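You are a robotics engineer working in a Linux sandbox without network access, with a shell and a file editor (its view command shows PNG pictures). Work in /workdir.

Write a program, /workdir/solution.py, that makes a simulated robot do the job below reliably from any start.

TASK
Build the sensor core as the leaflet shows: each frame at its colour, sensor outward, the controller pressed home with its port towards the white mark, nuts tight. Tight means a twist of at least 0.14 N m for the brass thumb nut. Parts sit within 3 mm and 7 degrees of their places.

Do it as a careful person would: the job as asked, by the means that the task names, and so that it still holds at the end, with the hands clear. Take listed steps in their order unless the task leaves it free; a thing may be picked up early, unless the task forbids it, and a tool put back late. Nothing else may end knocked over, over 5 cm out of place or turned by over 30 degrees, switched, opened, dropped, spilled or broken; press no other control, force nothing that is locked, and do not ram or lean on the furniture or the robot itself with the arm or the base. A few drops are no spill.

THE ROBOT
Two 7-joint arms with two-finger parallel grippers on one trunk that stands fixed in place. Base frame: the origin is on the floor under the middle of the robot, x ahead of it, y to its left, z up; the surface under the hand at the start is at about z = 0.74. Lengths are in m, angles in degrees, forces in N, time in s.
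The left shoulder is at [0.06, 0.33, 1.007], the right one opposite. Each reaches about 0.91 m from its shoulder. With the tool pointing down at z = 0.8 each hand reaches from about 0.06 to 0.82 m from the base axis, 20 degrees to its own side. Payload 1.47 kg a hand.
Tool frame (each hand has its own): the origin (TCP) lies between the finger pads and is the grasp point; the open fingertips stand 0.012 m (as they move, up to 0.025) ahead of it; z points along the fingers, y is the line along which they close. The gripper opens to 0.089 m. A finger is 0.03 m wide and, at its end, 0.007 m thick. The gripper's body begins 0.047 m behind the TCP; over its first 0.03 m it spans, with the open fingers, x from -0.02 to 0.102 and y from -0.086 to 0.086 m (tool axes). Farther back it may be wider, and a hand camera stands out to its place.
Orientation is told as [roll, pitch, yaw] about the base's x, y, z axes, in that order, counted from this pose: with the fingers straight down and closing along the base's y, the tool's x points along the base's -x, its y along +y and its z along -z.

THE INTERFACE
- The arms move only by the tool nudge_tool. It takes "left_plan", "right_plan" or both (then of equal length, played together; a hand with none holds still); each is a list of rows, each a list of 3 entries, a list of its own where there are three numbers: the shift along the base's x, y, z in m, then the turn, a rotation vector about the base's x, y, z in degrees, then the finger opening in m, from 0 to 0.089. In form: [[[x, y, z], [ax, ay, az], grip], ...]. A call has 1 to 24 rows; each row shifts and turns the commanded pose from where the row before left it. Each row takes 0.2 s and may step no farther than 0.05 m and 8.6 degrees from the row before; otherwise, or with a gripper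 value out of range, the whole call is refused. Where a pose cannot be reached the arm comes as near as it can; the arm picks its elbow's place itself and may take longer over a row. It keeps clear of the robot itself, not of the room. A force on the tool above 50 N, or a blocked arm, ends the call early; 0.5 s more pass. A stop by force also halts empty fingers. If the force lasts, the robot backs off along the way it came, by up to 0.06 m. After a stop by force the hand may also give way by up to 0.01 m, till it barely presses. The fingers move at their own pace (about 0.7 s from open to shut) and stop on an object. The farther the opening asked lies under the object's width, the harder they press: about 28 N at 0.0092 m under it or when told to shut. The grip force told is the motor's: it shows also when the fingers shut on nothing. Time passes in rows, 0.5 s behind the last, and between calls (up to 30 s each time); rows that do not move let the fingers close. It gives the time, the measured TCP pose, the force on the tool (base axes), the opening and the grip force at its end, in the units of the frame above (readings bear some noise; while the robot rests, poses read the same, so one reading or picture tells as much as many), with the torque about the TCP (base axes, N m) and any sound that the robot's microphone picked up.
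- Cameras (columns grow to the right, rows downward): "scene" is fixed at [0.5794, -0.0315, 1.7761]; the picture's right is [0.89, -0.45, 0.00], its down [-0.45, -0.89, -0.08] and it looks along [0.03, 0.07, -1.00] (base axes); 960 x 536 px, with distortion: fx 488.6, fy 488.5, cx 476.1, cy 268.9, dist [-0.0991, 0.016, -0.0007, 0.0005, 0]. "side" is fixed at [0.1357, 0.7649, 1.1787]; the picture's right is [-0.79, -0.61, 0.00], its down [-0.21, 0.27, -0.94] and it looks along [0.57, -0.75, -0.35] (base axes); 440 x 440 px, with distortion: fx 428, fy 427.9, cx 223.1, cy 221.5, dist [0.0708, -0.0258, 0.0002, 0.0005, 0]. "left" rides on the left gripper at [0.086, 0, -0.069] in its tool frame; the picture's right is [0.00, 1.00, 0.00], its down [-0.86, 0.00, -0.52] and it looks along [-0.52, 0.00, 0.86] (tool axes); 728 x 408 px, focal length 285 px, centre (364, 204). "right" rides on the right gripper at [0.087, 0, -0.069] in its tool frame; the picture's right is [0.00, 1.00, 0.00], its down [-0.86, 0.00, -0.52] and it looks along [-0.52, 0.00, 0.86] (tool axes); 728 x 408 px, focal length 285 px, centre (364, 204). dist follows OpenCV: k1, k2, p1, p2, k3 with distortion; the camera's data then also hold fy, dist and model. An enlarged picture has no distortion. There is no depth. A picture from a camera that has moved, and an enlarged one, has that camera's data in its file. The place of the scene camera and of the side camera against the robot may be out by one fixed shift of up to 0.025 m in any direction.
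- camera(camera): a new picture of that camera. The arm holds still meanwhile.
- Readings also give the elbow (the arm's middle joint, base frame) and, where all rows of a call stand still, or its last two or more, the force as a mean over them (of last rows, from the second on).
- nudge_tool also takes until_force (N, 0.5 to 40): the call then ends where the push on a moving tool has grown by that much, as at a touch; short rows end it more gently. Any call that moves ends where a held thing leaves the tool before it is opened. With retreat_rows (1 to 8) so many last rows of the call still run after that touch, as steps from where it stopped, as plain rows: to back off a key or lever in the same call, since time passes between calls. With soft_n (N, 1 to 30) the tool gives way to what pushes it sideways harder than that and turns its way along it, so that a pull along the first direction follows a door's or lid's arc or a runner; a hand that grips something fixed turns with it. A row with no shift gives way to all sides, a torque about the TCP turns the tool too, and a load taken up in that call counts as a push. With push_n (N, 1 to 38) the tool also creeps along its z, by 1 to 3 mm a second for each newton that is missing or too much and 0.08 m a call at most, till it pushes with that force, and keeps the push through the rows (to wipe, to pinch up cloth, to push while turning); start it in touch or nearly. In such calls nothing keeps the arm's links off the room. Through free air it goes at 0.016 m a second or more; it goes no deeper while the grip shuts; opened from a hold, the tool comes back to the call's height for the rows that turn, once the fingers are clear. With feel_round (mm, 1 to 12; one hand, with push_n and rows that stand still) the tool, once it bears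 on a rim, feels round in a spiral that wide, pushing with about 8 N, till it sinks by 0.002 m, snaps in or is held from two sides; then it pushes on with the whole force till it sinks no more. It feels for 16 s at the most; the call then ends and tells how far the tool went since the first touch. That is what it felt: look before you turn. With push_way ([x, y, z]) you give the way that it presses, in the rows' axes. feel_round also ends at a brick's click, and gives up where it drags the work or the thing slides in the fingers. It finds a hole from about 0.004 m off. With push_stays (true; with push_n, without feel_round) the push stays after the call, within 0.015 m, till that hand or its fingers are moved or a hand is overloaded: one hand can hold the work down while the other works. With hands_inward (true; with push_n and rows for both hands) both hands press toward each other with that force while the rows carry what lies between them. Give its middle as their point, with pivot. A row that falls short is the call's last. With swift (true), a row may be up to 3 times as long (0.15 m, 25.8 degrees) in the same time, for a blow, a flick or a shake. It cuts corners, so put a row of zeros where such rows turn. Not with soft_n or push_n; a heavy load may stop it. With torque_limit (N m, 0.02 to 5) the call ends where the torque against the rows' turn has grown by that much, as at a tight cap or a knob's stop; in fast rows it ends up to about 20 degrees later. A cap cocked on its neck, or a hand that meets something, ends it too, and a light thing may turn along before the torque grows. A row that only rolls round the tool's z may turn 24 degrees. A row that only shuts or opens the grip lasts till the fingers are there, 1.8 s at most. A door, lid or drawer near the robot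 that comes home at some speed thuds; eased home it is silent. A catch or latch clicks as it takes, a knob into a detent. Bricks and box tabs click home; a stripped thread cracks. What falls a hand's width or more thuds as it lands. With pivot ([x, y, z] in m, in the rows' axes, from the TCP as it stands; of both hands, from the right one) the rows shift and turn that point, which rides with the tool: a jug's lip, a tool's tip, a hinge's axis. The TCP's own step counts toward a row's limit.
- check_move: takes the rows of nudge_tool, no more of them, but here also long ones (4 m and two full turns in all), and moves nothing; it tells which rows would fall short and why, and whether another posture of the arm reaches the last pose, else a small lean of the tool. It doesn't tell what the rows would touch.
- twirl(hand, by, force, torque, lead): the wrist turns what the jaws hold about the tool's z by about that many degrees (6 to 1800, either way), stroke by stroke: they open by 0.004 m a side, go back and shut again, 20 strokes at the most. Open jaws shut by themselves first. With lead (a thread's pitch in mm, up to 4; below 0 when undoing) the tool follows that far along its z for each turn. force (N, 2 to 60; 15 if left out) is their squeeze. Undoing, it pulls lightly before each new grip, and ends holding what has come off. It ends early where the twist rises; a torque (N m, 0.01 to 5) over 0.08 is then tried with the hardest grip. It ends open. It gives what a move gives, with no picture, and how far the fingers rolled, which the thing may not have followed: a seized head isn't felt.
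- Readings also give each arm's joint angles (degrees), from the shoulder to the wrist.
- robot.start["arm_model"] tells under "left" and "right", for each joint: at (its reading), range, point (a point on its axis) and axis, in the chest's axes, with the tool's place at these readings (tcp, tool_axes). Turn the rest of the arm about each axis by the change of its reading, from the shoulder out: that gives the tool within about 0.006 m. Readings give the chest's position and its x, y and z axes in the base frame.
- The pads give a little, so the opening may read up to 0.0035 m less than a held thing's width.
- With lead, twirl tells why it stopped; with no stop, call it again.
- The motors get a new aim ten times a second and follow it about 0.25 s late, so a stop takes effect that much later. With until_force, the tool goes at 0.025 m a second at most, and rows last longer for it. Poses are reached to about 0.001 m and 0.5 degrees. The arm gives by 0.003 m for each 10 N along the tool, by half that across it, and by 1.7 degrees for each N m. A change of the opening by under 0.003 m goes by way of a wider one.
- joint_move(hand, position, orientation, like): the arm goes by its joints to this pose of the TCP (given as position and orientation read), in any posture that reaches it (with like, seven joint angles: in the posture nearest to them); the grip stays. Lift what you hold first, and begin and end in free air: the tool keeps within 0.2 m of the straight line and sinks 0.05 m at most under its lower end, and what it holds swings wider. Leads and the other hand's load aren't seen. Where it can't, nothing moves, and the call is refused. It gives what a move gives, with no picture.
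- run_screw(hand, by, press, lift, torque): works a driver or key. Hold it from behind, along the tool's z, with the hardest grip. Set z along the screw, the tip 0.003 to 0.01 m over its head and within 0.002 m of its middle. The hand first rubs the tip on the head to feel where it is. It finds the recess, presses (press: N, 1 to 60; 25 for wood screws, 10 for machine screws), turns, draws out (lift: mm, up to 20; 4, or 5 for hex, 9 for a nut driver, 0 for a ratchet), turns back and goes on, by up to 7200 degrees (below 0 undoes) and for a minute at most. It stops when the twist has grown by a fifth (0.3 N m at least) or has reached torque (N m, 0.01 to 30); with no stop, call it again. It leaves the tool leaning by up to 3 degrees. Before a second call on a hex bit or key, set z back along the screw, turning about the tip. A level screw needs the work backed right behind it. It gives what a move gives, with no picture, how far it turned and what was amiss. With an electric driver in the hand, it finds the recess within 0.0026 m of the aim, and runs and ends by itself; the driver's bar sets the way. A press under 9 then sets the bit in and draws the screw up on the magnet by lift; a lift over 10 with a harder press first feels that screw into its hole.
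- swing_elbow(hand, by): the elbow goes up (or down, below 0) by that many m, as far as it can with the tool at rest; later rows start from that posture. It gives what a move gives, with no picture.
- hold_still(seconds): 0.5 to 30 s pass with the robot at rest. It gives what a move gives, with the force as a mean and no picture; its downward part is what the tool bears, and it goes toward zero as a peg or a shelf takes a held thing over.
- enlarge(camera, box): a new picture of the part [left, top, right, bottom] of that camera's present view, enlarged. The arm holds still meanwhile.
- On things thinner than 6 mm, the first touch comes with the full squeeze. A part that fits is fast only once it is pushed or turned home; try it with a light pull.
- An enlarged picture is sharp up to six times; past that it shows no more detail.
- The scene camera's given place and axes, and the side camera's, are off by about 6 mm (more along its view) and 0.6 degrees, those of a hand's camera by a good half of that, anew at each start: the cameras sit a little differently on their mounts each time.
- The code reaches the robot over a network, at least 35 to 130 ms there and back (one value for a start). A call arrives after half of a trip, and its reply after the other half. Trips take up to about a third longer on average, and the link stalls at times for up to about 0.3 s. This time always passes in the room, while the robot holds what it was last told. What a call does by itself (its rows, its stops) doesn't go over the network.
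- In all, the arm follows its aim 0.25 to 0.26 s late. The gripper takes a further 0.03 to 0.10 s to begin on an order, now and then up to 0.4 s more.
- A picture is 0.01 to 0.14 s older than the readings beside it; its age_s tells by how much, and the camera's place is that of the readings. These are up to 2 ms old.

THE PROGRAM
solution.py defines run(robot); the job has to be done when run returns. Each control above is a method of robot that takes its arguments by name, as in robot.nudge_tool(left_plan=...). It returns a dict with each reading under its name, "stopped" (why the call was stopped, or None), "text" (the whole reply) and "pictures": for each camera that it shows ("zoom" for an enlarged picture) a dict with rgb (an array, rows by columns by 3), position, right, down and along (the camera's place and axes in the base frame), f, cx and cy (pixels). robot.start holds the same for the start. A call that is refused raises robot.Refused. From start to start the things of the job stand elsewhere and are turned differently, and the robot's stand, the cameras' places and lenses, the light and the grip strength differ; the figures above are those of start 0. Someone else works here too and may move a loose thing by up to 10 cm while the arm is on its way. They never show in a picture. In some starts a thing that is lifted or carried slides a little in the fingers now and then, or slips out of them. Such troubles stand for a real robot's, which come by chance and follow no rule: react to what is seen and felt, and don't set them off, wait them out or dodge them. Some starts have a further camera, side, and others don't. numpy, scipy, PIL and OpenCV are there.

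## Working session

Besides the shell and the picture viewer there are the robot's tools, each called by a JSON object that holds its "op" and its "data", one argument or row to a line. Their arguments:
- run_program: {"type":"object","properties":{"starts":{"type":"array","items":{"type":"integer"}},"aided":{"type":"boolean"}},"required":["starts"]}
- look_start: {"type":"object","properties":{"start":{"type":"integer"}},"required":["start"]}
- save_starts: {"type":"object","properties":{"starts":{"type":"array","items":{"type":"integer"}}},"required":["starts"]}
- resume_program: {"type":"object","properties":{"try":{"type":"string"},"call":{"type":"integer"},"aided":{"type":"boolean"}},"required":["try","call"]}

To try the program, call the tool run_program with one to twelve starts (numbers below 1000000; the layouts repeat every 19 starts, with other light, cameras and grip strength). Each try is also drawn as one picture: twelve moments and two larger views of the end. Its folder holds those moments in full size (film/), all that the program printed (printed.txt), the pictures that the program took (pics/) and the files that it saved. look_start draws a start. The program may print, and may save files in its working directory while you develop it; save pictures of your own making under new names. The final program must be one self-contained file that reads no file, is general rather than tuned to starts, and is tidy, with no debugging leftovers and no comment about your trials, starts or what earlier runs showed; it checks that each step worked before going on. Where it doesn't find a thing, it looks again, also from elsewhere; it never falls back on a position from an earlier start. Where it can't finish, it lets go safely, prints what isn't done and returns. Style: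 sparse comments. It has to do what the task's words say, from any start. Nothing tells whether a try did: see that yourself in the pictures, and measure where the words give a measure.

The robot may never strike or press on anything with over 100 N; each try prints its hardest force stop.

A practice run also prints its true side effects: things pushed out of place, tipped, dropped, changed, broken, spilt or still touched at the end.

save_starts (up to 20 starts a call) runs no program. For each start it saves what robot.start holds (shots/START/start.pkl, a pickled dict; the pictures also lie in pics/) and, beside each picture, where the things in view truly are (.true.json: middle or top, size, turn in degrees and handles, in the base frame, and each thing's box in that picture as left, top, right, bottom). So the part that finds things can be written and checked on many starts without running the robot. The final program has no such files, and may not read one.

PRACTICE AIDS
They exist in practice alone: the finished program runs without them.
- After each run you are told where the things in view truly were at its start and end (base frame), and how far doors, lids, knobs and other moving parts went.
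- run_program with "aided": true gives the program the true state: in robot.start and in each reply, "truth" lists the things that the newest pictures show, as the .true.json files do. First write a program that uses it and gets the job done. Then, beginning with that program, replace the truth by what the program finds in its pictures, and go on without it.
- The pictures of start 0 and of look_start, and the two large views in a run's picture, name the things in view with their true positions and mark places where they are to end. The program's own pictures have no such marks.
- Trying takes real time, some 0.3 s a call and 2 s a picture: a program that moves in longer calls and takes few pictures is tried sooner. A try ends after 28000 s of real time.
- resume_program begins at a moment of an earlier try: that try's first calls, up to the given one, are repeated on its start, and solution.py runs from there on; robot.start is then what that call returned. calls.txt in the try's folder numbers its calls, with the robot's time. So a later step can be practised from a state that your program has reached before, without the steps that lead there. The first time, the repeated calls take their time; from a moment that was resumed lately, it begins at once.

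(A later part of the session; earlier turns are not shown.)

```bash
cd /workdir && cat src/f_bench.py
```

```text
# ---------------------------------------------------------------- finding things

AREA = (0.58, 0.02), (0.33, 0.55)
WANTED = {BASE: 1, RACK: 1, STAND: 1, TOP: 1, DECK: 1, BATTERY: 1, MOTOR: 1, CONTROLLER: 1, NUT: 4}


def ball(middle, radius):
    return middle + np.vstack([np.eye(3), -np.eye(3)]) * radius


def around(points, margin):
    return np.vstack([points + shift for shift in ball(0, margin)])


class Bench:
    """What lies where, and how the arms get about among it."""

    def __init__(self, robot):
        readings = dict(robot.start)
        self.robot, self.arms = robot, [Arm(robot, readings, name) for name in ("left", "right")]
        self.things, self.phantoms, self.core, self.scene_shift = [], [], None, np.zeros(3)

    def other(self, arm):
        return self.arms[arm is self.arms[0]]

    def nearest(self, point):
        return min(self.arms, key=lambda arm: norm(arm.shoulder - point))

    def loose(self, kind):
        return [thing for thing in self.things if thing.kind is kind and not thing.seated]

    def near(self, point, reach, *but):
        return [thing.body for thing in self.things
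                if thing not in but and norm(thing.middle - point) < reach + thing.kind.shape.radius]

    def clearance(self, points, *but):
        """How near the points come to any thing, up to 30 mm."""
        least = 0.03
        for thing in self.things:
            close = points[np.linalg.norm(points - thing.middle, axis=1) < thing.kind.shape.radius + least]
            if thing not in but and len(close):
                least = min(least, thing.kind.shape.gap(apply(inv(thing.T), close)))
        return least

    def ceiling(self, *but):
        """The height at which one passes over everything."""
        return max([TABLE + ROD_TIP * MM, *(t.corners[:, 2].max() for t in self.things if t not in but)]) + 0.022

    def above_all(self, arm, T):
        """The pose raised till the hand and its load pass over everything."""
        points = apply(T, arm.hand[0].corners)
        if arm.load:
            points = np.vstack([points, apply(T @ arm.held, arm.load.kind.shape.corners)])
        return lifted(T, max(0, self.ceiling(arm.load) - points[:, 2].min()))

    def rise(self, arm):
        top = self.above_all(arm, arm.aim)
        if top[2, 3] - arm.aim[2, 3] > 0.003:
            arm.move(top, step=0.02 if arm.load else 0.035)

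    def cross(self, arm, goal, splits=3):
        """Goes by the joints, in halves where the hand would sag or the elbow would near the wall."""
        now, angles = arm.read("joint angles"), arm.posture(goal)
        if angles is None:
            return arm.move(goal)
        path = np.linspace(now, angles, 11)
        sags = [self.above_all(arm, T)[2, 3] - T[2, 3] for T in (arm.linkage.forward(a)[0] for a in path)]
        rooms = [arm.elbow_room(a) for a in path]
        if splits and (max(sags) > sags[0] + 0.007 or min(rooms) < min(rooms[0], rooms[-1], 0.003) - 0.001):
            line = [arm.aim, *arm.line(arm.aim, goal, 0.005)]
            half = self.above_all(arm, line[len(line) // 2])
            return self.cross(arm, half, splits - 1) or self.cross(arm, goal, splits - 1)
        return arm.swing(goal, angles)

    def travel(self, arm, goal):
        """Up, across and carefully down."""
        self.rise(arm)
        over = self.above_all(arm, goal)
        stopped = self.cross(arm, over)
        if not stopped and over[2, 3] - goal[2, 3] > 0.003:
            stopped = arm.move(goal, step=0.01, until_force=8)
        shift, turn = arm.miss(goal, np.zeros(3))
        if stopped or norm(shift) > 0.012 or norm(turn) > 3:
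            note("short", shift * 1e3, turn, arm.read("joint angles"), arm.wrist(goal), arm.stretch(goal), stopped)  #dbg
            arm.aim = arm.T
            if arm.load:
                self.check_hold(arm)
            raise Trouble(f"the {arm.name} hand did not get there")

    def check_hold(self, arm):
        if not arm.holds:
            arm.load.T, arm.load.measured = arm.T @ arm.held, False
            raise Trouble(f"the {arm.load.kind.name} slipped out of the fingers")
        arm.load.T = arm.T @ arm.held

    def park(self, arm):
        if norm(arm.T[:3, 3] - arm.home[:3, 3]) > 0.02:
            self.travel(arm, arm.home)

    def stances(self, arm, point, wrists, distance, slant, **style):
        """The poses, with these windings of the wrist, from which the arm can look at the point."""
        for more, wrist in product((0, 12, 24), wrists):
            T = stance(point, heading(arm.shoulder - point) + arm.side * wrist, distance, slant + more, **style)
            if arm.reaches(T) and arm.reaches(self.above_all(arm, T)):
                yield self.above_all(arm, T)

    def look(self, arm, point, wrists, distance, slant, zoom=None, **style):
        T = next(self.stances(arm, point, wrists, distance, slant, **style), None)
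        if T is None:
            T = next(self.stances(arm, point, range(35, 320, 15), distance + 0.08, slant + 6), None)
        if T is None:
            raise Trouble(f"the {arm.name} hand cannot look there")
        self.park(self.other(arm))
        self.travel(arm, T)
        return arm.view(zoom)

    def overview(self):
        for arm in self.arms:
            self.park(arm)
        picture = self.robot.start["pictures"]["scene"]
        whole = View(picture, shifted(camera_pose(picture), self.scene_shift))
        tiles = []
        for (x0, x1), (y0, y1) in product(((0.24, 0.62), (0.53, 0.91)), ((-0.56, -0.12), (-0.2, 0.24), (0.16, 0.6))):
            box = zoom_box(whole.project(np.c_[rect(x0, x1, y0, y1), [TABLE] * 4]), whole.size)
            tiles.append(self.robot.enlarge(camera="scene", box=box)["pictures"]["zoom"])
        keep("overview", tiles=tiles)  #dbg
        return stitched(tiles, whole.camera)

    def lookouts(self):
        """Views of the whole table: from above, and then from either hand."""
        yield self.overview(), *AREA
        for wrists, x, y in product(((50, 70), (300, 280)), (0.44, 0.68), (-0.12, -0.34, 0.12, 0.36)):
            point = np.array([x, y, TABLE])
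            yield self.look(self.nearest(point), point, wrists, 0.36, 22, ball(point, 0.17)), point[:2], 0.17

    def is_new(self, thing, *but):
        """Whether a sighting is neither a thing that is known already nor a part of one."""
        for other in self.things + self.phantoms:
            if other in but:
                continue
            if other.kind is thing.kind and norm(other.middle - thing.middle) < 0.016:
                return False
            shape = other.kind.shape
            inside = np.abs(apply(inv(other.T), thing.middle) - shape.middle) < shape.corners.max(0) - shape.middle
            if other in self.things and not other.measured and other.kind is not STAND and inside[:2].all():
                return False
        return True

    def notice(self, kind, view, centre, span, rests=None):
        missing = WANTED.get(kind, 4 if kind is POSTS else 1) - sum(thing.kind is kind for thing in self.things)
        for thing in search(kind, view, centre, span, rests, keep=2 * missing + 2) if missing else ():
            if missing and thing.score > 0.4 and self.is_new(thing):
                note("noticed", thing)  #dbg
                self.things.append(thing)
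                missing -= 1

    def review(self, view, point, *but):
        """Corrects the places of the things near a point that were only seen from afar."""
        for thing in self.things:
            if not thing.measured and thing not in but and norm(thing.middle - point) < 0.13 + thing.kind.shape.radius:
                better = refined(thing.kind, thing.T, [view], 0.015, (-2, 0, 2), self.near(thing.middle, 0.06, thing))
                if better.score > 0.5:
                    thing.T, thing.measured = better.T, True

    def locate(self, thing):
        """Measures a thing from two sides, also if it has moved a little; tells whether it is there."""
        kind, arm = thing.kind, self.nearest(thing.middle)
        slant = 44 if kind in FRAMES.values() and abs(thing.T[2, 2]) < 0.5 else 24
        wide = self.look(arm, thing.middle, (55, 40, 75), 0.3, slant, ball(thing.middle, kind.shape.radius + 0.11))
        self.review(wide, thing.middle, thing)
        hiders = self.near(thing.middle, 0.1, thing)
        turns = [a + b for a in (0, 180)[:1 + (kind.period == 360)] for b in (-4, 0, 4)]
        guesses = [refined(kind, thing.T, [wide], 0.02, turns, hiders)]
        if kind is NUT:
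            guesses += search(kind, wide, thing.middle, 0.02, kind.rests, 1, hiders)
        if max(guess.score for guess in guesses) < 0.55:
            guesses += search(kind, wide, thing.middle, 0.13, kind.rests, 3, self.near(thing.middle, 0.2, thing))
        guesses = sorted((g for g in guesses if g.score > 0.25 and self.is_new(g, thing)), key=lambda g: -g.score)
        snap("wide", [wide], guesses[:1], [thing])  #dbg
        if not guesses:
            return False
        middle = guesses[0].middle
        hiders = self.near(middle, 0.1, thing)
        close = self.look(arm, middle, (140, 120, 300, 312), 0.26, slant, around(guesses[0].corners, 0.015))
        best = max((refined(kind, guess.T, [wide, close], 0.006, turns[1::3], hiders, FREE)
                    for guess in guesses[:5] if norm(guess.middle - middle) < 0.02), key=lambda g: g.score)
        note("located", best, "from", guesses[:3], "was", thing)  #dbg
        snap("close", [wide, close], [best])  #dbg
        if best.score < 0.45:
            return False
        thing.T, thing.score, thing.measured = levelled(best), best.score, True
        return True

    def find(self, kind):
        """A loose thing of that kind, measured from close by; one that is on the core comes first."""
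        lookouts = self.lookouts()
        while True:
            for thing in sorted(self.loose(kind), key=lambda t: (norm((t.middle - self.core.middle)[:2]) > 0.075, -t.score)):
                if self.locate(thing):
                    return thing
                self.things.remove(thing)
                self.phantoms.append(thing)
            lookout = next(lookouts, None)
            if lookout is None:
                doubts, self.phantoms = self.phantoms, []
                raise (Trouble if doubts else Lost)(f"the {kind.name} is nowhere to be seen")
            self.notice(kind, *lookout, kind.rests)

    def move_core(self, T):
        back = inv(self.core.T)
        for thing in self.things:
            if thing.seated and thing is not self.core:
                thing.T = T @ back @ thing.T
        self.core.T = pose(rz(heading(T[:3, 0])), (*T[:2, 3], TABLE))

    def assembly(self):
        """The core as it stands, as one kind of thing; the frames have too much play to go by."""
        shape, back = Shape(), inv(self.core.T)
        shape.marks = BASE.shape.marks
        for thing in self.things:
            if thing.seated:
                edges = len(shape.rows)
                shape.include(thing.kind.shape, back @ thing.T)
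                if thing.kind not in (BASE, POSTS, TOP):
                    del shape.rows[edges:]
        return Kind("base", shape, 360, [np.eye(4)])

    def find_core(self, arm):
        """Looks for the core where it stood, and all over the table if it is gone."""
        kind, middle = self.assembly(), self.core.middle - EZ * 0.025
        wide = self.look(arm, middle, (55, 40), 0.36, 22, ball(middle, 0.2))
        guesses = [refined(kind, self.core.T, [wide], 0.035, (-3, 0, 3), step=0.002)]
        lookouts = chain([(wide, middle[:2], 0.14)], self.lookouts())
        while max(guess.score for guess in guesses) < 0.5:
            lookout = next(lookouts, None)
            if lookout is None:
                raise Lost("the base is nowhere to be seen")
            guesses += search(kind, *lookout)
        self.move_core(max(guesses, key=lambda guess: guess.score).T)
        self.core.measured = True
        note("core found", self.core, [g.score for g in guesses])  #dbg

    def calibrate(self, arm):
        """Finds how the hand's camera really sits, and where the base really is."""
        self.find_core(arm)
        middle, views = self.core.middle - EZ * 0.025, []
        for wrist, distance, slant, off_axis, aside in ((45, 0.27, 14, 24, 22), (95, 0.36, 38, 22, -18),
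                                                        (160, 0.27, 12, 12, 0), (230, 0.3, 20, 26, 20),
                                                        (280, 0.28, 30, 12, -22), (310, 0.38, 36, 24, 0)):
            wrists = [wrist + (a if wrist > 180 else -a) for a in (0, 20, 40, 60, 80)] + [50, 305]
            views.append(self.look(arm, middle, wrists, distance, slant, around(self.core.corners, 0.008),
                                   off_axis=off_axis, aside=aside))
        change, T = calibrate(BASE.shape, self.core.T, views)
        scores = [agreement(BASE.shape, T, [view]) for view in views]
        note("calibrated", arm.name, change, T, np.round(scores, 2))  #dbg
        snap("calib", views, [Thing(BASE, T)])  #dbg
        if min(scores) < 0.45:
            raise Trouble(f"the {arm.name} camera does not agree with itself")
        arm.mount = arm.mount @ change
        self.move_core(T)

    def survey(self):
        """Finds the base and all that is in plain sight."""
        for view, centre, span in self.lookouts():
            for kind in WANTED:
                self.notice(kind, view, centre, span)
            if all(self.loose(kind) for kind in (BASE, STAND, RACK)):
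                break
        else:
            raise Lost("the base, the posts or the frames are nowhere to be seen")
        (self.core,), (stand,), (rack,) = (self.loose(kind) for kind in (BASE, STAND, RACK))
        self.core.seated = self.core.measured = True
        self.things += [Thing(POSTS, stand.T @ at(24, y, 8), 0.6) for y in (72, 24, -24, -72)]
        slots = [rack.T @ at(0, y, 45.8) @ pose(rot(EX * 90)) for y in (-66, -22, 22, 66)]
        self.things += [Thing(kind, T, 0.6) for kind, T in zip(FRAMES.values(), slots)]
        snap("survey", [view], self.things)  #dbg

    def align_scene(self, seen):
        """Corrects what the fixed camera showed by the base's true place, and learns how far the table goes."""
        shift = (self.core.T - seen)[:3, 3] * (1, 1, 0)
        if norm(shift) < 0.035:
            self.scene_shift = shift
            for thing in self.things:
                if thing is not self.core:
                    thing.T = shifted(thing.T, shift)
        right = self.arms[1]
        right.wall = min(right.wall, *(thing.middle[1] - 0.15 for thing in self.things if thing.score >= 0.6))

    def sort_frames(self):
        """Tells which frame stands in which slot of the rack."""
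        frames = [thing for thing in self.things if thing.kind in FRAMES.values()]
        (rack,) = self.loose(RACK)
        middle = np.mean([frame.middle for frame in frames], 0)
        views = [self.look(self.nearest(middle), middle, wrists, 0.34, 36, ball(middle, 0.12))
                 for wrists in ((45, 60), (110, 90, 300))]
        found = refined(RACK, rack.T, views, 0.02, (-2, 0, 2), [frame.body for frame in frames])
        if found.score < 0.4:
            found = max([found, *search(RACK, views[0], middle[:2], 0.13)], key=lambda thing: thing.score)
        note("rack", found)  #dbg
        back = inv(rack.T)
        for thing in (rack, *frames):
            thing.T = found.T @ back @ thing.T
        tints = []
        for frame in frames:
            hiders = self.near(middle, 0.1, frame)
            poses = [frame.T, turned(frame.T, EZ * 180, frame.middle)]
            (_, T), = sweep(frame.kind.shape, poses, views, grid(0.006, 0.001), 0.001, hiders, 1)
            frame.T = fit(frame.kind.shape, T, views, FREE, hiders=hiders)[1]
            tints.append({kind: tint(kind.shape, frame.T, views, hiders) for kind in FRAMES.values()})
        order = max(permutations(FRAMES.values()), key=lambda kinds: sum(t[k] for t, k in zip(tints, kinds)))
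        for frame, kind in zip(frames, order):
            frame.kind, frame.measured = kind, True
        note("frames", frames, [np.round(list(t.values()), 2) for t in tints])  #dbg
        snap("frames", views, [*frames, rack])  #dbg
```

```bash
cd /workdir && cat src/b_models.py src/d_arm.py dbg.py
```

```text
# ---------------------------------------------------------------- the parts, in mm

FLOOR, PLATE, ROD, ROD_TIP, SUPPORT, POST = 7.7, 8.5, 47.0, 106.0, 40.3, 84.0
SIDES = {"yellow": 0, "green": 90, "blue": 180, "red": 270}


def base_shape():
    s = Shape(2.5)
    s.solid(rect(-62, 62, -62, 62), 0, PLATE - 0.2)
    for strip in quarters([[59.9, 29.9], [51.3, 29.9], [51.3, -29.9], [59.9, -29.9]]):
        s.paint(strip, PLATE, closed=False)
    for colour, spots in zip(SIDES, quarters([[56.5, -22], [56.5, 0], [56.5, 22]])):
        s.mark(colour, spots, PLATE)
    for x, y in quarters([ROD, ROD]):
        s.prism(circle(x, y, 2.8), PLATE, 93, "--")
        s.prism(circle(x, y, 3.0), 94, ROD_TIP - 2, "--")
    s.walls(rect(-32.2, 32.2, -33.7, -4.3), PLATE, PLATE + 3.3, hole=True)
    s.walls(np.array([[-35, -19], [-35, -36], [35, -36], [35, -19]]), PLATE, PLATE + 3.3, closed=False)
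    s.walls(circle(0, 19.5, 18.25), PLATE, PLATE + 3.3, hole=True)
    s.walls(circle(0, 19.5, 20.3), PLATE, PLATE + 3.3)
    for x, y in ((38.5, 11), (-38.5, 0)):
        s.prism(rect(x - 3.4, x + 3.4, -17.9, 17.9), PLATE, SUPPORT, "-a")
        s.prism(circle(x, y, 1.9), SUPPORT, 46, "--")
    for bracket in quarters([[40.1, 60.4], [40.1, 56.6], [56.6, 56.6], [56.6, 40.1], [60.4, 40.1]]):
        s.walls(bracket, PLATE, PLATE + 3.9, closed=False)
    return s


def battery_shape():
    s = Shape()
    s.prism(rect(-31.2, 31.2, -13.7, 13.7, 3.2), 2.7, 13.6, "--")
    s.solid(rect(-28.5, 28.5, -11, 11), 0, 16.3)
    s.rolled(28.5, 11, 2.7, 13.6, 1)
    s.rolled(28.5, 11, 2.7, 2.7, -1)
    s.paint(rect(7.5, 26.6, -10.7, 10.7), 16.3)
    s.mark("orange", [*rect(-24, -12, -7, 7), *rect(-6, 2, -7, 7)], 16.3)
    s.mark("orange", [*rect(-20, 20, -12.6, 12.6), (-30, 0)], 15.5)
    s.mark("not orange", rect(12, 22, -6, 6), 16.3)
    s.mark("not orange", [*rect(-18, 18, -23, 23), (-41, 0), (41, 0)], 8)
    return s


def motor_shape():
    s = Shape(1.5)
    s.prism(circle(0, 0, 17.4), 0, 18)
    s.solid(rect(-12.5, 12.5, -12.5, 12.5), 22.6, 24.2)
    for i in (-1, 1):
        s.prism(rect(*sorted((i * 7.3, i * 13.1)), -5.05, 5.05), 24.2, 27.6, "-a")
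        s.paint(circle(0, i * 9.6, 3.2), 24.7)
        s.mark("not dark", [(i * 10.2, -2), (i * 10.2, 2)], 27.6)
        for j in (-1, 1):
            ear = [(i * 11.9, j * 11.5) + 4.7 * towards(heading((i, j)) + a)[:2] for a in range(-90, 91, 20)]
            s.paint(np.array(ear), 24.2, closed=False)
            s.solid(circle(i * 11.9, j * 11.5, 4.6), 22.6, 24.2)
    s.mark("dark", [*rect(-8, 8, -10, 10), *rect(-3, 3, -3, 3)], 24.2)
    s.mark("dark", quarters([15, 0]), 18)
    s.mark("not dark", quarters([26, 0]) + quarters([20, 20]), 12)
    return s


def deck_shape():
    s = Shape()
    s.prism(rect(-43, 43, -22, 22, 2), 0, 1.6, "-a")
    s.paint(circle(38.6, 11, 2.35), 1.6)
    s.paint(circle(-38.6, 0, 2.35), 1.6)
    s.paint(np.array([[42.3, 5.6], [28.3, 5.6], [28.3, -20.4], [42.3, -20.4]]), 1.6, closed=False)
    s.prism(rect(-20, 20, 11, 14.5), 1.6, 10.1)
    s.prism(rect(-20, 20, -14.5, -11), 1.6, 10.1)
    s.mark("green", [*rect(-37, -28, -15, 15), (-33, 8), (-33, -8), (0, 0), (31, 17), (-12, 19), (12, -19)], 1.6)
    s.mark("not green", rect(32, 38, -15, 0), 1.6)
    s.mark("not green", [*rect(-25, 25, -30, 30), (-51, 0), (51, 0)], 1.6)
    return s


def controller_shape():
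    s = Shape(1.5)
    s.prism(rect(-25.9, 25.9, -14.55, 14.55, 2), 8, 9.6)
    s.prism(rect(-18.5, -1.15, -7.85, 7.85), 9.6, 12.7, "-a")
    s.prism(rect(20.4, 26.4, -3.9, 3.9), 9.6, 12.2, "-a")
    for i in (-1, 1):
        s.solid(rect(-19, 19, i * 12.7 - 1.2, i * 12.7 + 1.2), 0, 8)
        for j in (-1, 1):
            s.paint(circle(i * 23.2, j * 11.85, 1.4), 9.6)
    s.mark("dark", [*rect(3, 10, -8, 8), *rect(-22.5, 15, -5, 5), (6, 0), (12, 0)], 9.6)
    s.mark("not dark", rect(-14, -6, -4, 4), 12.7)
    s.mark("not dark", [*rect(-15, 15, -23, 23), (-34, 0), (34, 0)], 5)
    return s


def post_shape():
    s = Shape(1.2)
    s.solid(rect(-8.9, 8.9, -8.9, 8.9), 0, POST)
    for z, face in ((POST, EZ), (0, -EZ)):
        s.paint(circle(0, 0, 3.3), z, face)
        for notch in quarters([[8.9, -1.5], [4.9, -1.5], [4.9, 1.5], [8.9, 1.5]]):
            s.paint(notch, z, face, closed=False)
        for k, i in product(range(4), (-1, 1)):
            R = rz(90 * k)
            s.edge(R @ [8.9, i * 1.8, z], R @ [8.9, i * 8.1, z], face, R @ EX)
    s.step = 3.5
    s.walls(rect(-8.9, 8.9, -8.9, 8.9, 0.8), 0, POST, "--")
    for z in (8, 30, 54, 76):
        s.mark("dark", quarters([9.4, 0]), z)
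    s.mark("not dark", quarters([21, 0]), -2)
    s.mark("not dark", quarters([21, 0]), POST + 2)
    return s


def frame_shape(colour):
    """Lies in the xy plane, its top towards y and its sensor towards z."""
    s = Shape(2.5)
    s.walls(np.vstack(quarters([[41.5, -26.5], [41.5, 26.5]])), -1, 1, "aa")
    corner = [[41.5, 26.5], [26.5, 41.5], [25.5, 33.2], [33.2, 25.5]]
    for block in [*quarters(rect(33.2, 41.5, -26.5, 26.5)), *quarters(corner), rect(-14.9, 14.9, -11.9, 11.9)]:
        s.solid(block, -1, 1)
    for z, face in ((1, EZ), (-1, -EZ)):
        for line in ([[33.2, -22], [33.2, 22]], [[19.65, 16], [27.65, 24]], [[16, 19.65], [24, 27.65]]):
            for copy in quarters(line):
                s.paint(copy, z, face, closed=False)
        for i in (-1, 1):
            s.edge([i * 14.9, -10, z], [i * 14.9, 10, z], face)
            s.edge([-9, i * 11.9, z], [9, i * 11.9, z], face)
        s.mark(colour, np.vstack(quarters([[37.3, -18], [37.3, 18]])), z * 1.4 - 0.4)
    s.mark(colour, rect(-7, 7, -4, 4), -1.8)
    s.mark("not " + colour, rect(-7, 7, -4, 4), 2.7)
    s.step = 1.5
    s.prism(rect(-12.7, 12.7, -8.7, 8.7, 2.5), 1, 2.7, "-a")
    return s


def top_shape():
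    s = Shape(2.5)
    for line in ([[51.5, -34], [51.5, 34]], [[42.7, -32], [42.7, 32]], [[56.9, 39], [56.9, 54.9]],
                 [[54.9, 56.9], [39, 56.9]], [[22.7, 19], [37.7, 34]], [[19, 22.7], [34, 37.7]]):
        for copy in quarters(line):
            s.paint(copy, 3, closed=False)
    for x, y in quarters([ROD, ROD]):
        s.paint(circle(x, y, 3.55), 3)
    for block in quarters(rect(42.7, 51.5, -37, 37)) + quarters(rect(37, 56.9, 37, 56.9)):
        s.solid(block, 0, 3)
    s.prism(circle(0, 0, 21.8), 3, 5.8)
    s.prism(circle(0, 0, 11), 5.8, 29.1, "-o")
    s.mark("dark", quarters([17, 0]) + quarters([12, 12]), 5.8)
    s.mark("dark", quarters([5, 5]), 29.1)
    s.mark("not dark", quarters([33, 0]) + quarters([24, 24]), 3)
    return s


def nut_shape():
    s = Shape(1.5)
    s.prism(circle(0, 0, 11), 3.3, 12.2)
    s.prism(circle(0, 0, 7), 0, 2.7, "a-")
    s.paint(circle(0, 0, 3.65), 12.8)
    s.paint(circle(0, 0, 3.65), 0, -EZ)
    s.mark("brass", quarters([8, 0]) + quarters([5, 5]), 12.8)
    s.mark("brass", quarters([9, 0]) + quarters([6.5, 6.5]), 2.4)
    s.mark("not brass", quarters([18, 0]) + quarters([13, 13]), 7)
    return s


def stand_shape():
    s = Shape(4)
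    s.prism(rect(-52, 52, -96, 96), 0, 8, "oa")
    for y in (-72, -24, 24, 72):
        s.prism(circle(-24, y, 2.4), 8, 14, "--")
        s.mark("dark", [(24, y)], 30)
        s.mark("dark", [(24, y)], 80)
    s.mark("beige", [(x, y) for x in (-45, -2, 45) for y in (-89, -48, 0, 48, 89)], 8)
    s.mark("not beige", [*rect(-64, 64, -60, 60), *rect(-30, 30, -108, 108)], 4)
    return s


def rack_shape():
    s = Shape(4)
    s.prism(rect(-49, 49, -88, 88), 0, 21.5, "aa")
    s.mark("beige", [(x, y) for x in (-43, 43) for y in (-82, -44, 0, 44, 82)], 21.5)
    s.mark("not beige", [*rect(-66, 66, -60, 60), *rect(-30, 30, -105, 105)], 10)
    for y in (-67, -23, 21, 65):
        s.mark("vivid", [(-15, y), (15, y)], 83)
    return s


@lru_cache
def hand_shape(gap):
    """The gripper in its tool frame, open by a whole number of millimetres."""
    s, inner, tip = Shape(), gap / 2, fingertip(gap * MM) / MM
    for i in (-1, 1):
        for half, thick, back, front in ((15, 6.5, 10, 0), (15, 12.5, 41, 10), (9, 21, 65, 36)):
            s.solid(rect(-half, half, *sorted((i * inner, i * (inner + thick)))), tip - back, tip - front)
    s.solid(rect(-8, 8, -54 - 0.4 * gap, 54 + 0.4 * gap), -77, -37)
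    s.solid(rect(-21, 21, -46, 46), -77, -47)
    s.solid(rect(-40, 40, -50, 50, 20), -200, -77)
    s.solid(rect(20, 106, -16, 16), -115, -66)
    return s


def fingertip(gap):
    """How far the fingertips stand ahead of the TCP."""
    return np.interp(gap / MM, (30, 45, 60, 75, 89), (25, 23.5, 21, 17, 12)) * MM

# ---------------------------------------------------------------- the arms

LENS = np.array([0.0866, 0, -0.0693])
LENS_AXES = np.array([[0, -0.8563, -0.5165], [1, 0, 0], [0, -0.5165, 0.8563]])
OPEN = 0.089


def tool(p, yaw, lean=(0, 0, 0)):
    return pose(rot(lean) @ rz(yaw) @ DOWN, p)


def split(T):
    """A tool pose's lean from straight down, as a rotation vector, and its yaw."""
    lean = unit(np.cross(-EZ, T[:3, 2])) * between(-EZ, T[:3, 2])
    return lean, heading(rot(-lean) @ T[:3, 1]) - 90


def footprint(T):
    """Where the tool and its camera stand over the table."""
    return apply(T, [-0.1 * EZ, LENS])[:, :2]


def stance(point, azimuth, distance, slant=20.0, off_axis=20.0, aside=0.0):
    """The tool pose whose camera sees the point from that azimuth, at that slant from the vertical."""
    R = rz(azimuth + 180) @ rot(EY * (off_axis - slant)) @ DOWN
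    return pose(R, point - R @ (LENS + distance * rot(-EY * off_axis) @ rot(EX * aside) @ EZ))


def zoom_box(pixels, size):
    """A box of the picture's proportions round the pixels."""
    low, high = np.clip(pixels.min(0), 0, size), np.clip(pixels.max(0), 0, size)
    half = size * np.clip(((high - low + 8) / size).max(), 1 / 6, 1) / 2
    middle = np.clip((low + high) / 2, half, size - half)
    return [int(round(v)) for v in (*(middle - half), *(middle + half))]


def camera_pose(picture):
    u, _, vt = np.linalg.svd(np.array([picture["right"], picture["down"], picture["along"]]).T)
    return pose(u @ vt, picture["position"])


HOMES = {1: tool((0.27, 0.46, 1.02), 70), -1: tool((0.31, -0.33, 1.02), -38)}


class Linkage:
    """An arm's joints, from their axes and the tool's pose at one set of angles."""

    def __init__(self, model, chest, T):
        self.zero, self.T = np.array(model["at"]), T
        self.points, self.axes = apply(chest, model["point"]), model["axis"] @ chest[:3, :3].T

    def forward(self, angles):
        """The tool's pose, and a point and the direction of each joint's axis."""
        T, points, axes = np.eye(4), [], []
        for point, axis, angle in zip(self.points, self.axes, angles - self.zero):
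            points.append(apply(T, point))
            axes.append(T[:3, :3] @ axis)
            T = T @ turned(np.eye(4), unit(axis) * angle, point)
        return T @ self.T, np.array(points), np.array(axes)

    def solve(self, goal, angles):
        """Angles near the given ones that reach the goal with the first joint kept; or None."""
        angles = np.array(angles, float)
        for _ in range(25):
            T, points, axes = self.forward(angles)
            error = np.r_[goal[:3, 3] - T[:3, 3], 0.2 * np.radians(rotvec(goal[:3, :3] @ T[:3, :3].T))]
            if norm(error) < 2e-4:
                return angles
            J = np.c_[np.cross(axes, T[:3, 3] - points), 0.2 * axes][1:]
            step = np.degrees(np.linalg.solve(J @ J.T + 2e-5 * np.eye(6), J @ error))
            angles[1:] += step * min(1, 20 / np.abs(step).max())
        return None


class Arm:
    def __init__(self, robot, readings, name):
        self.robot, self.readings, self.name = robot, readings, name
        self.side = 1 if name == "left" else -1
        self.shoulder = np.array([0.06, 0.33 * self.side, 1.007])
        self.grip, self.aim, self.mount = min(self.gap, OPEN), self.T, np.eye(4)
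        self.lens = robot.start["pictures"][name]
        self.load = self.held = self.pinch = None
        chest = pose(np.array(readings["chest axes"]).T, readings["chest position"])
        self.linkage, self.wall = Linkage(readings["arm_model"][name], chest, self.T), -0.48
        self.home, self.avoid = HOMES[self.side], footprint(HOMES[-self.side])

    def read(self, what):
        return np.array(self.readings[f"{self.name}_{what}"], float)

    @property
    def T(self):
        R = Rotation.from_euler("xyz", self.read("orientation"), degrees=True).as_matrix()
        return pose(R @ DOWN, self.read("position"))

    @property
    def gap(self):
        return float(self.read("finger_gap"))

    @property
    def force(self):
        return self.read("ft_force")

    @property
    def holds(self):
        return self.gap > max(0.0006, self.pinch.width * MM - 0.005)

    def call(self, control, **arguments):
        reply = getattr(self.robot, control)(**arguments)
        self.readings.update(reply)
        return reply

    def wrist(self, T):
        """How far the wrist is wound, from 0 to 360; at both ends the camera faces the shoulder."""
        return (self.side * (split(T)[1] - heading(T[:3, 3] - self.shoulder)) + 10) % 360 - 10

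    def stretch(self, T):
        d = T[:3, 3] - 0.247 * T[:3, 2] - self.shoulder
        axial = d @ T[:3, 2]
        return np.hypot(axial, norm(d - axial * T[:3, 2]) - 0.076)

    def posture(self, T):
        """Joint angles for a pose, with the elbow as upright as the wall lets it be."""
        azimuth = -self.side * heading(T[:3, 3] - 0.247 * T[:3, 2] - self.shoulder)
        angles = self.linkage.solve(T, [azimuth, 0, 0, 110, 0, 70, self.wrist(T) - 180])
        for _ in range(14):
            if angles is None or self.elbow_room(angles) > 0.025:
                break
            inward = self.linkage.solve(T, angles + np.eye(7)[0] * 4 * np.sign(angles[1]))
            if inward is None or abs(inward[6]) > 172 or self.elbow_room(inward) < self.elbow_room(angles) + 0.0005:
                break
            angles = inward
        return angles

    def elbow_room(self, angles):
        return self.linkage.forward(angles)[1][3, 1] - 0.135 - self.wall

    def swing(self, T, angles):
        """Goes to a pose by the joints."""
        orientation = Rotation.from_matrix(T[:3, :3] @ DOWN).as_euler("xyz", degrees=True)
        try:
            reply = self.call("joint_move", hand=self.name, position=T[:3, 3].tolist(),
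                              orientation=orientation.tolist(), like=angles.tolist())
        except self.robot.Refused as why:
            note("refused", why)  #dbg
            return self.move(T)
        if np.abs(self.read("joint angles") - angles).max() > 8: note("posture", angles, self.read("joint angles"))  #dbg
        self.aim = self.T if reply["stopped"] else T
        return reply["stopped"]

    def line(self, start, goal, step):
        """Poses from start to goal, turning the way round that the wrist can go."""
        (lean0, yaw0), (lean1, yaw1) = split(start), split(goal)
        swing = wrap(heading(goal[:3, 3] - self.shoulder) - heading(start[:3, 3] - self.shoulder))
        turn = self.side * (self.wrist(goal) - self.wrist(start)) + swing
        shift = goal[:3, 3] - start[:3, 3]
        count = int(max(norm(shift) / step, (norm(lean1 - lean0) + abs(turn)) / 7.5)) + 1
        return [tool(start[:3, 3] + shift * s, yaw0 + turn * s, lean0 + (lean1 - lean0) * s)
                for s in np.arange(1, count + 1) / count]

    def rows(self, start, poses):
        return [[(b[:3, 3] - a[:3, 3]).tolist(), rotvec(b[:3, :3] @ a[:3, :3].T).tolist(), self.grip]
                for a, b in zip([start, *poses], poses)]

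    def play(self, rows, **options):
        for k in range(0, len(rows), 24):
            reply = self.call("nudge_tool", **{f"{self.name}_plan": rows[k:k + 24]}, **options)
            if reply["stopped"]:
                note("stop", self.name, reply["stopped"], self.force)  #dbg
                self.aim = self.T
                break
            for shift, turn, _ in rows[k:k + 24]:
                self.aim = pose(rot(turn) @ self.aim[:3, :3], self.aim[:3, 3] + shift)
        return reply["stopped"]

    def move(self, *goals, step=0.04, **options):
        poses = [self.aim]
        for goal in goals:
            poses += self.line(poses[-1], goal, step)
        return self.play(self.rows(poses[0], poses[1:]), **options)

    def miss(self, goal, point):
        """The shift of a point in the tool frame, and the turn, that are left to reach the goal."""
        return apply(goal, point) - apply(self.T, point), rotvec(goal[:3, :3] @ self.T[:3, :3].T)

    def steer(self, shift, turn, point, count=1, **options):
        """Shifts that point and turns about it; turns finer than the arm can make are left out."""
        turn = np.clip(np.where(np.abs(turn) > 0.3, 0.8 * turn, 0), -5, 5)
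        lever = self.T[:3, :3] @ point
        shift = shift + lever - rot(turn) @ lever
        count = max(count, int(norm(shift) / 0.02) + 1)
        return self.play([[(shift / count).tolist(), (turn / count).tolist(), self.grip]] * count, **options)

    def settle(self, goal, point=np.zeros(3), within=0.7 * MM):
        for _ in range(6):
            shift, turn = self.miss(goal, point)
            if np.abs(shift).max() < within and np.abs(turn).max() < 0.45:
                return
            self.steer(0.8 * shift, turn, point)

    def fingers(self, opening):
        self.grip = float(np.clip(opening, 0, OPEN))
        self.play(self.rows(self.aim, [self.aim]))

    @property
    def hand(self):
        return hand_shape(round(self.gap / MM)), self.T

    def reaches(self, T):
        return (self.stretch(T) < 0.638 and abs(self.wrist(T) - 180) < (165 if self.side > 0 else 152)
                and norm((T[:3, 3] - 0.247 * T[:3, 2] - self.shoulder)[:2]) > 0.2
                and apply(T, hand_shape(89).corners)[:, 1].min() - 0.02 > self.wall
                and (np.linalg.norm(footprint(T)[:, None] - self.avoid, axis=-1) > [[0.21, 0.18], [0.18, 0.15]]).all())

    def works(self, T, height):
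        return self.reaches(T) and self.reaches(lifted(T, height))

    def view(self, points=None):
        """A picture from the hand's camera, enlarged round the points if there are any."""
        self.call("hold_still", seconds=0.5)
        if points is None:
            picture = self.robot.camera(camera=self.name)["pictures"][self.name]
        else:
            whole = View(self.lens, self.T @ pose(LENS_AXES, LENS) @ self.mount)
            box = zoom_box(whole.project(points), whole.size)
            picture = self.robot.enlarge(camera=self.name, box=box)["pictures"]["zoom"]
        axes = camera_pose(picture)[:3, :3]
        camera = pose(axes, self.T[:3, 3] + axes @ LENS_AXES.T @ LENS)
        fingers = Shape()
        fingers.solids = self.hand[0].solids[:6]
        return View(picture, camera @ self.mount, [(fingers, self.T)])

# ---- debugging
import pickle, time, os
_D = {"b": None, "n": 0, "t0": time.time()}
def _f(w):
    if isinstance(w, Thing): return f"<{w.kind.name} {_f(w.T)} s{w.score:.2f}>"
    if isinstance(w, np.ndarray) and w.shape == (4, 4):
        t = np.degrees(np.arccos(np.clip(w[2, 2], -1, 1)))
        return f"({w[0,3]*1e3:.1f},{w[1,3]*1e3:.1f},{w[2,3]*1e3:.1f}|{heading(w[:3,0]):.1f}" + (f" t{t:.1f})" if t > .05 else ")")
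    if isinstance(w, np.ndarray): return "[" + " ".join(f"{v:.1f}" if abs(v) > 1 else f"{v:.2f}" for v in w.ravel()) + "]"
    if isinstance(w, (list, tuple)): return "[" + " ".join(map(_f, w)) + "]"
    if isinstance(w, Pinch): return f"w{w.width}"
    if isinstance(w, float): return f"{w:.3g}"
    return str(w)
def note(*words):
    b = _D["b"]
    with open("log.txt", "a") as f:
        f.write((f"{b.arms[0].readings['time']:.0f} #{_D['calls']} " + (f"[real {time.time() - _D['t0']:.0f} cpu {time.process_time():.0f}] " if str(words[0]).startswith("====") else "") if b else "") + " ".join(map(_f, words)) + "\n")
def keep(tag, **data):
    _D["n"] += 1
    pickle.dump(data, open(f"k{_D['n']:03d}_{tag}.pkl", "wb"))
def snap(tag, views, things, others=()):
    _D["n"] += 1
    ims = []
    for v in views:
        im = (255 * (v.rgb[..., ::-1] / 255.) ** .75).astype(np.uint8)
        for group, col in ((others, (0, 255, 255)), (things, (255, 0, 255))):
            for t in group:
                hid = [o.body for o in _D["b"].things if o.kind is not t.kind or norm(o.middle - t.middle) > .025]
                for p in v.outline(*t.body, hid, 250)[1]: cv2.circle(im, tuple(((p - .5) * 16).astype(int)), 12, col, -1, cv2.LINE_AA, 4)
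        ims.append(im)
    cv2.imwrite(f"k{_D['n']:03d}_{tag}.jpg", np.hstack(ims) if len(ims) < 3 else np.vstack([np.hstack(ims[:3]), np.hstack(ims[3:])]), [1, 88])
    data = dict(views=[dict(jpg=cv2.imencode(".jpg", v.rgb, [1, 96, 7, 0x111111])[1], f=v.f, cx=v.centre[0], cy=v.centre[1], camera=v.camera,
                            hiders=[(s.solids, T) for s, T in v.hiders]) for v in views],
                things=[(t.kind.name, t.T) for t in things], world=[(t.kind.name, t.T, t.seated, t.measured) for t in _D["b"].things])
    pickle.dump(data, open(f"k{_D['n']:03d}_{tag}.pkl", "wb"))
    note(f"  snap k{_D['n']:03d}_{tag}")
class _Count:
    def __init__(s, r): s._r = r
    def __getattr__(s, k):
        a = getattr(s._r, k)
        if k in ("start", "Refused"): return a
        def g(**kw):
            _D["calls"] += 1
            if time.time() - _D["t0"] > _D.get("limit", 6300):
                _D["limit"] = 1e9
                raise Lost("out of real time")
            r = a(**kw)
            for line in r.get("text", "").split("\n"):
                if any(w in line for w in ("sound", "heard", "click", "thud", "microphone", "crack", "slid", "left the")): note("SOUND", line, [k for k in r if not k.startswith(("left", "right"))])
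            if "right_elbow" in r:
                with open("poses.txt", "a") as f:
                    f.write(repr((_D["calls"], k, {n: r[n] for n in r if n.startswith(("left_", "right_")) or n in ("time", "stopped")}, kw)) + "\n")
            return r
        return g
def begin(b):
    _D["b"], _D["calls"] = b, 0
    b.robot = _Count(b.robot)
    for a in b.arms: a.robot = b.robot
def only(b, steps): return steps
```

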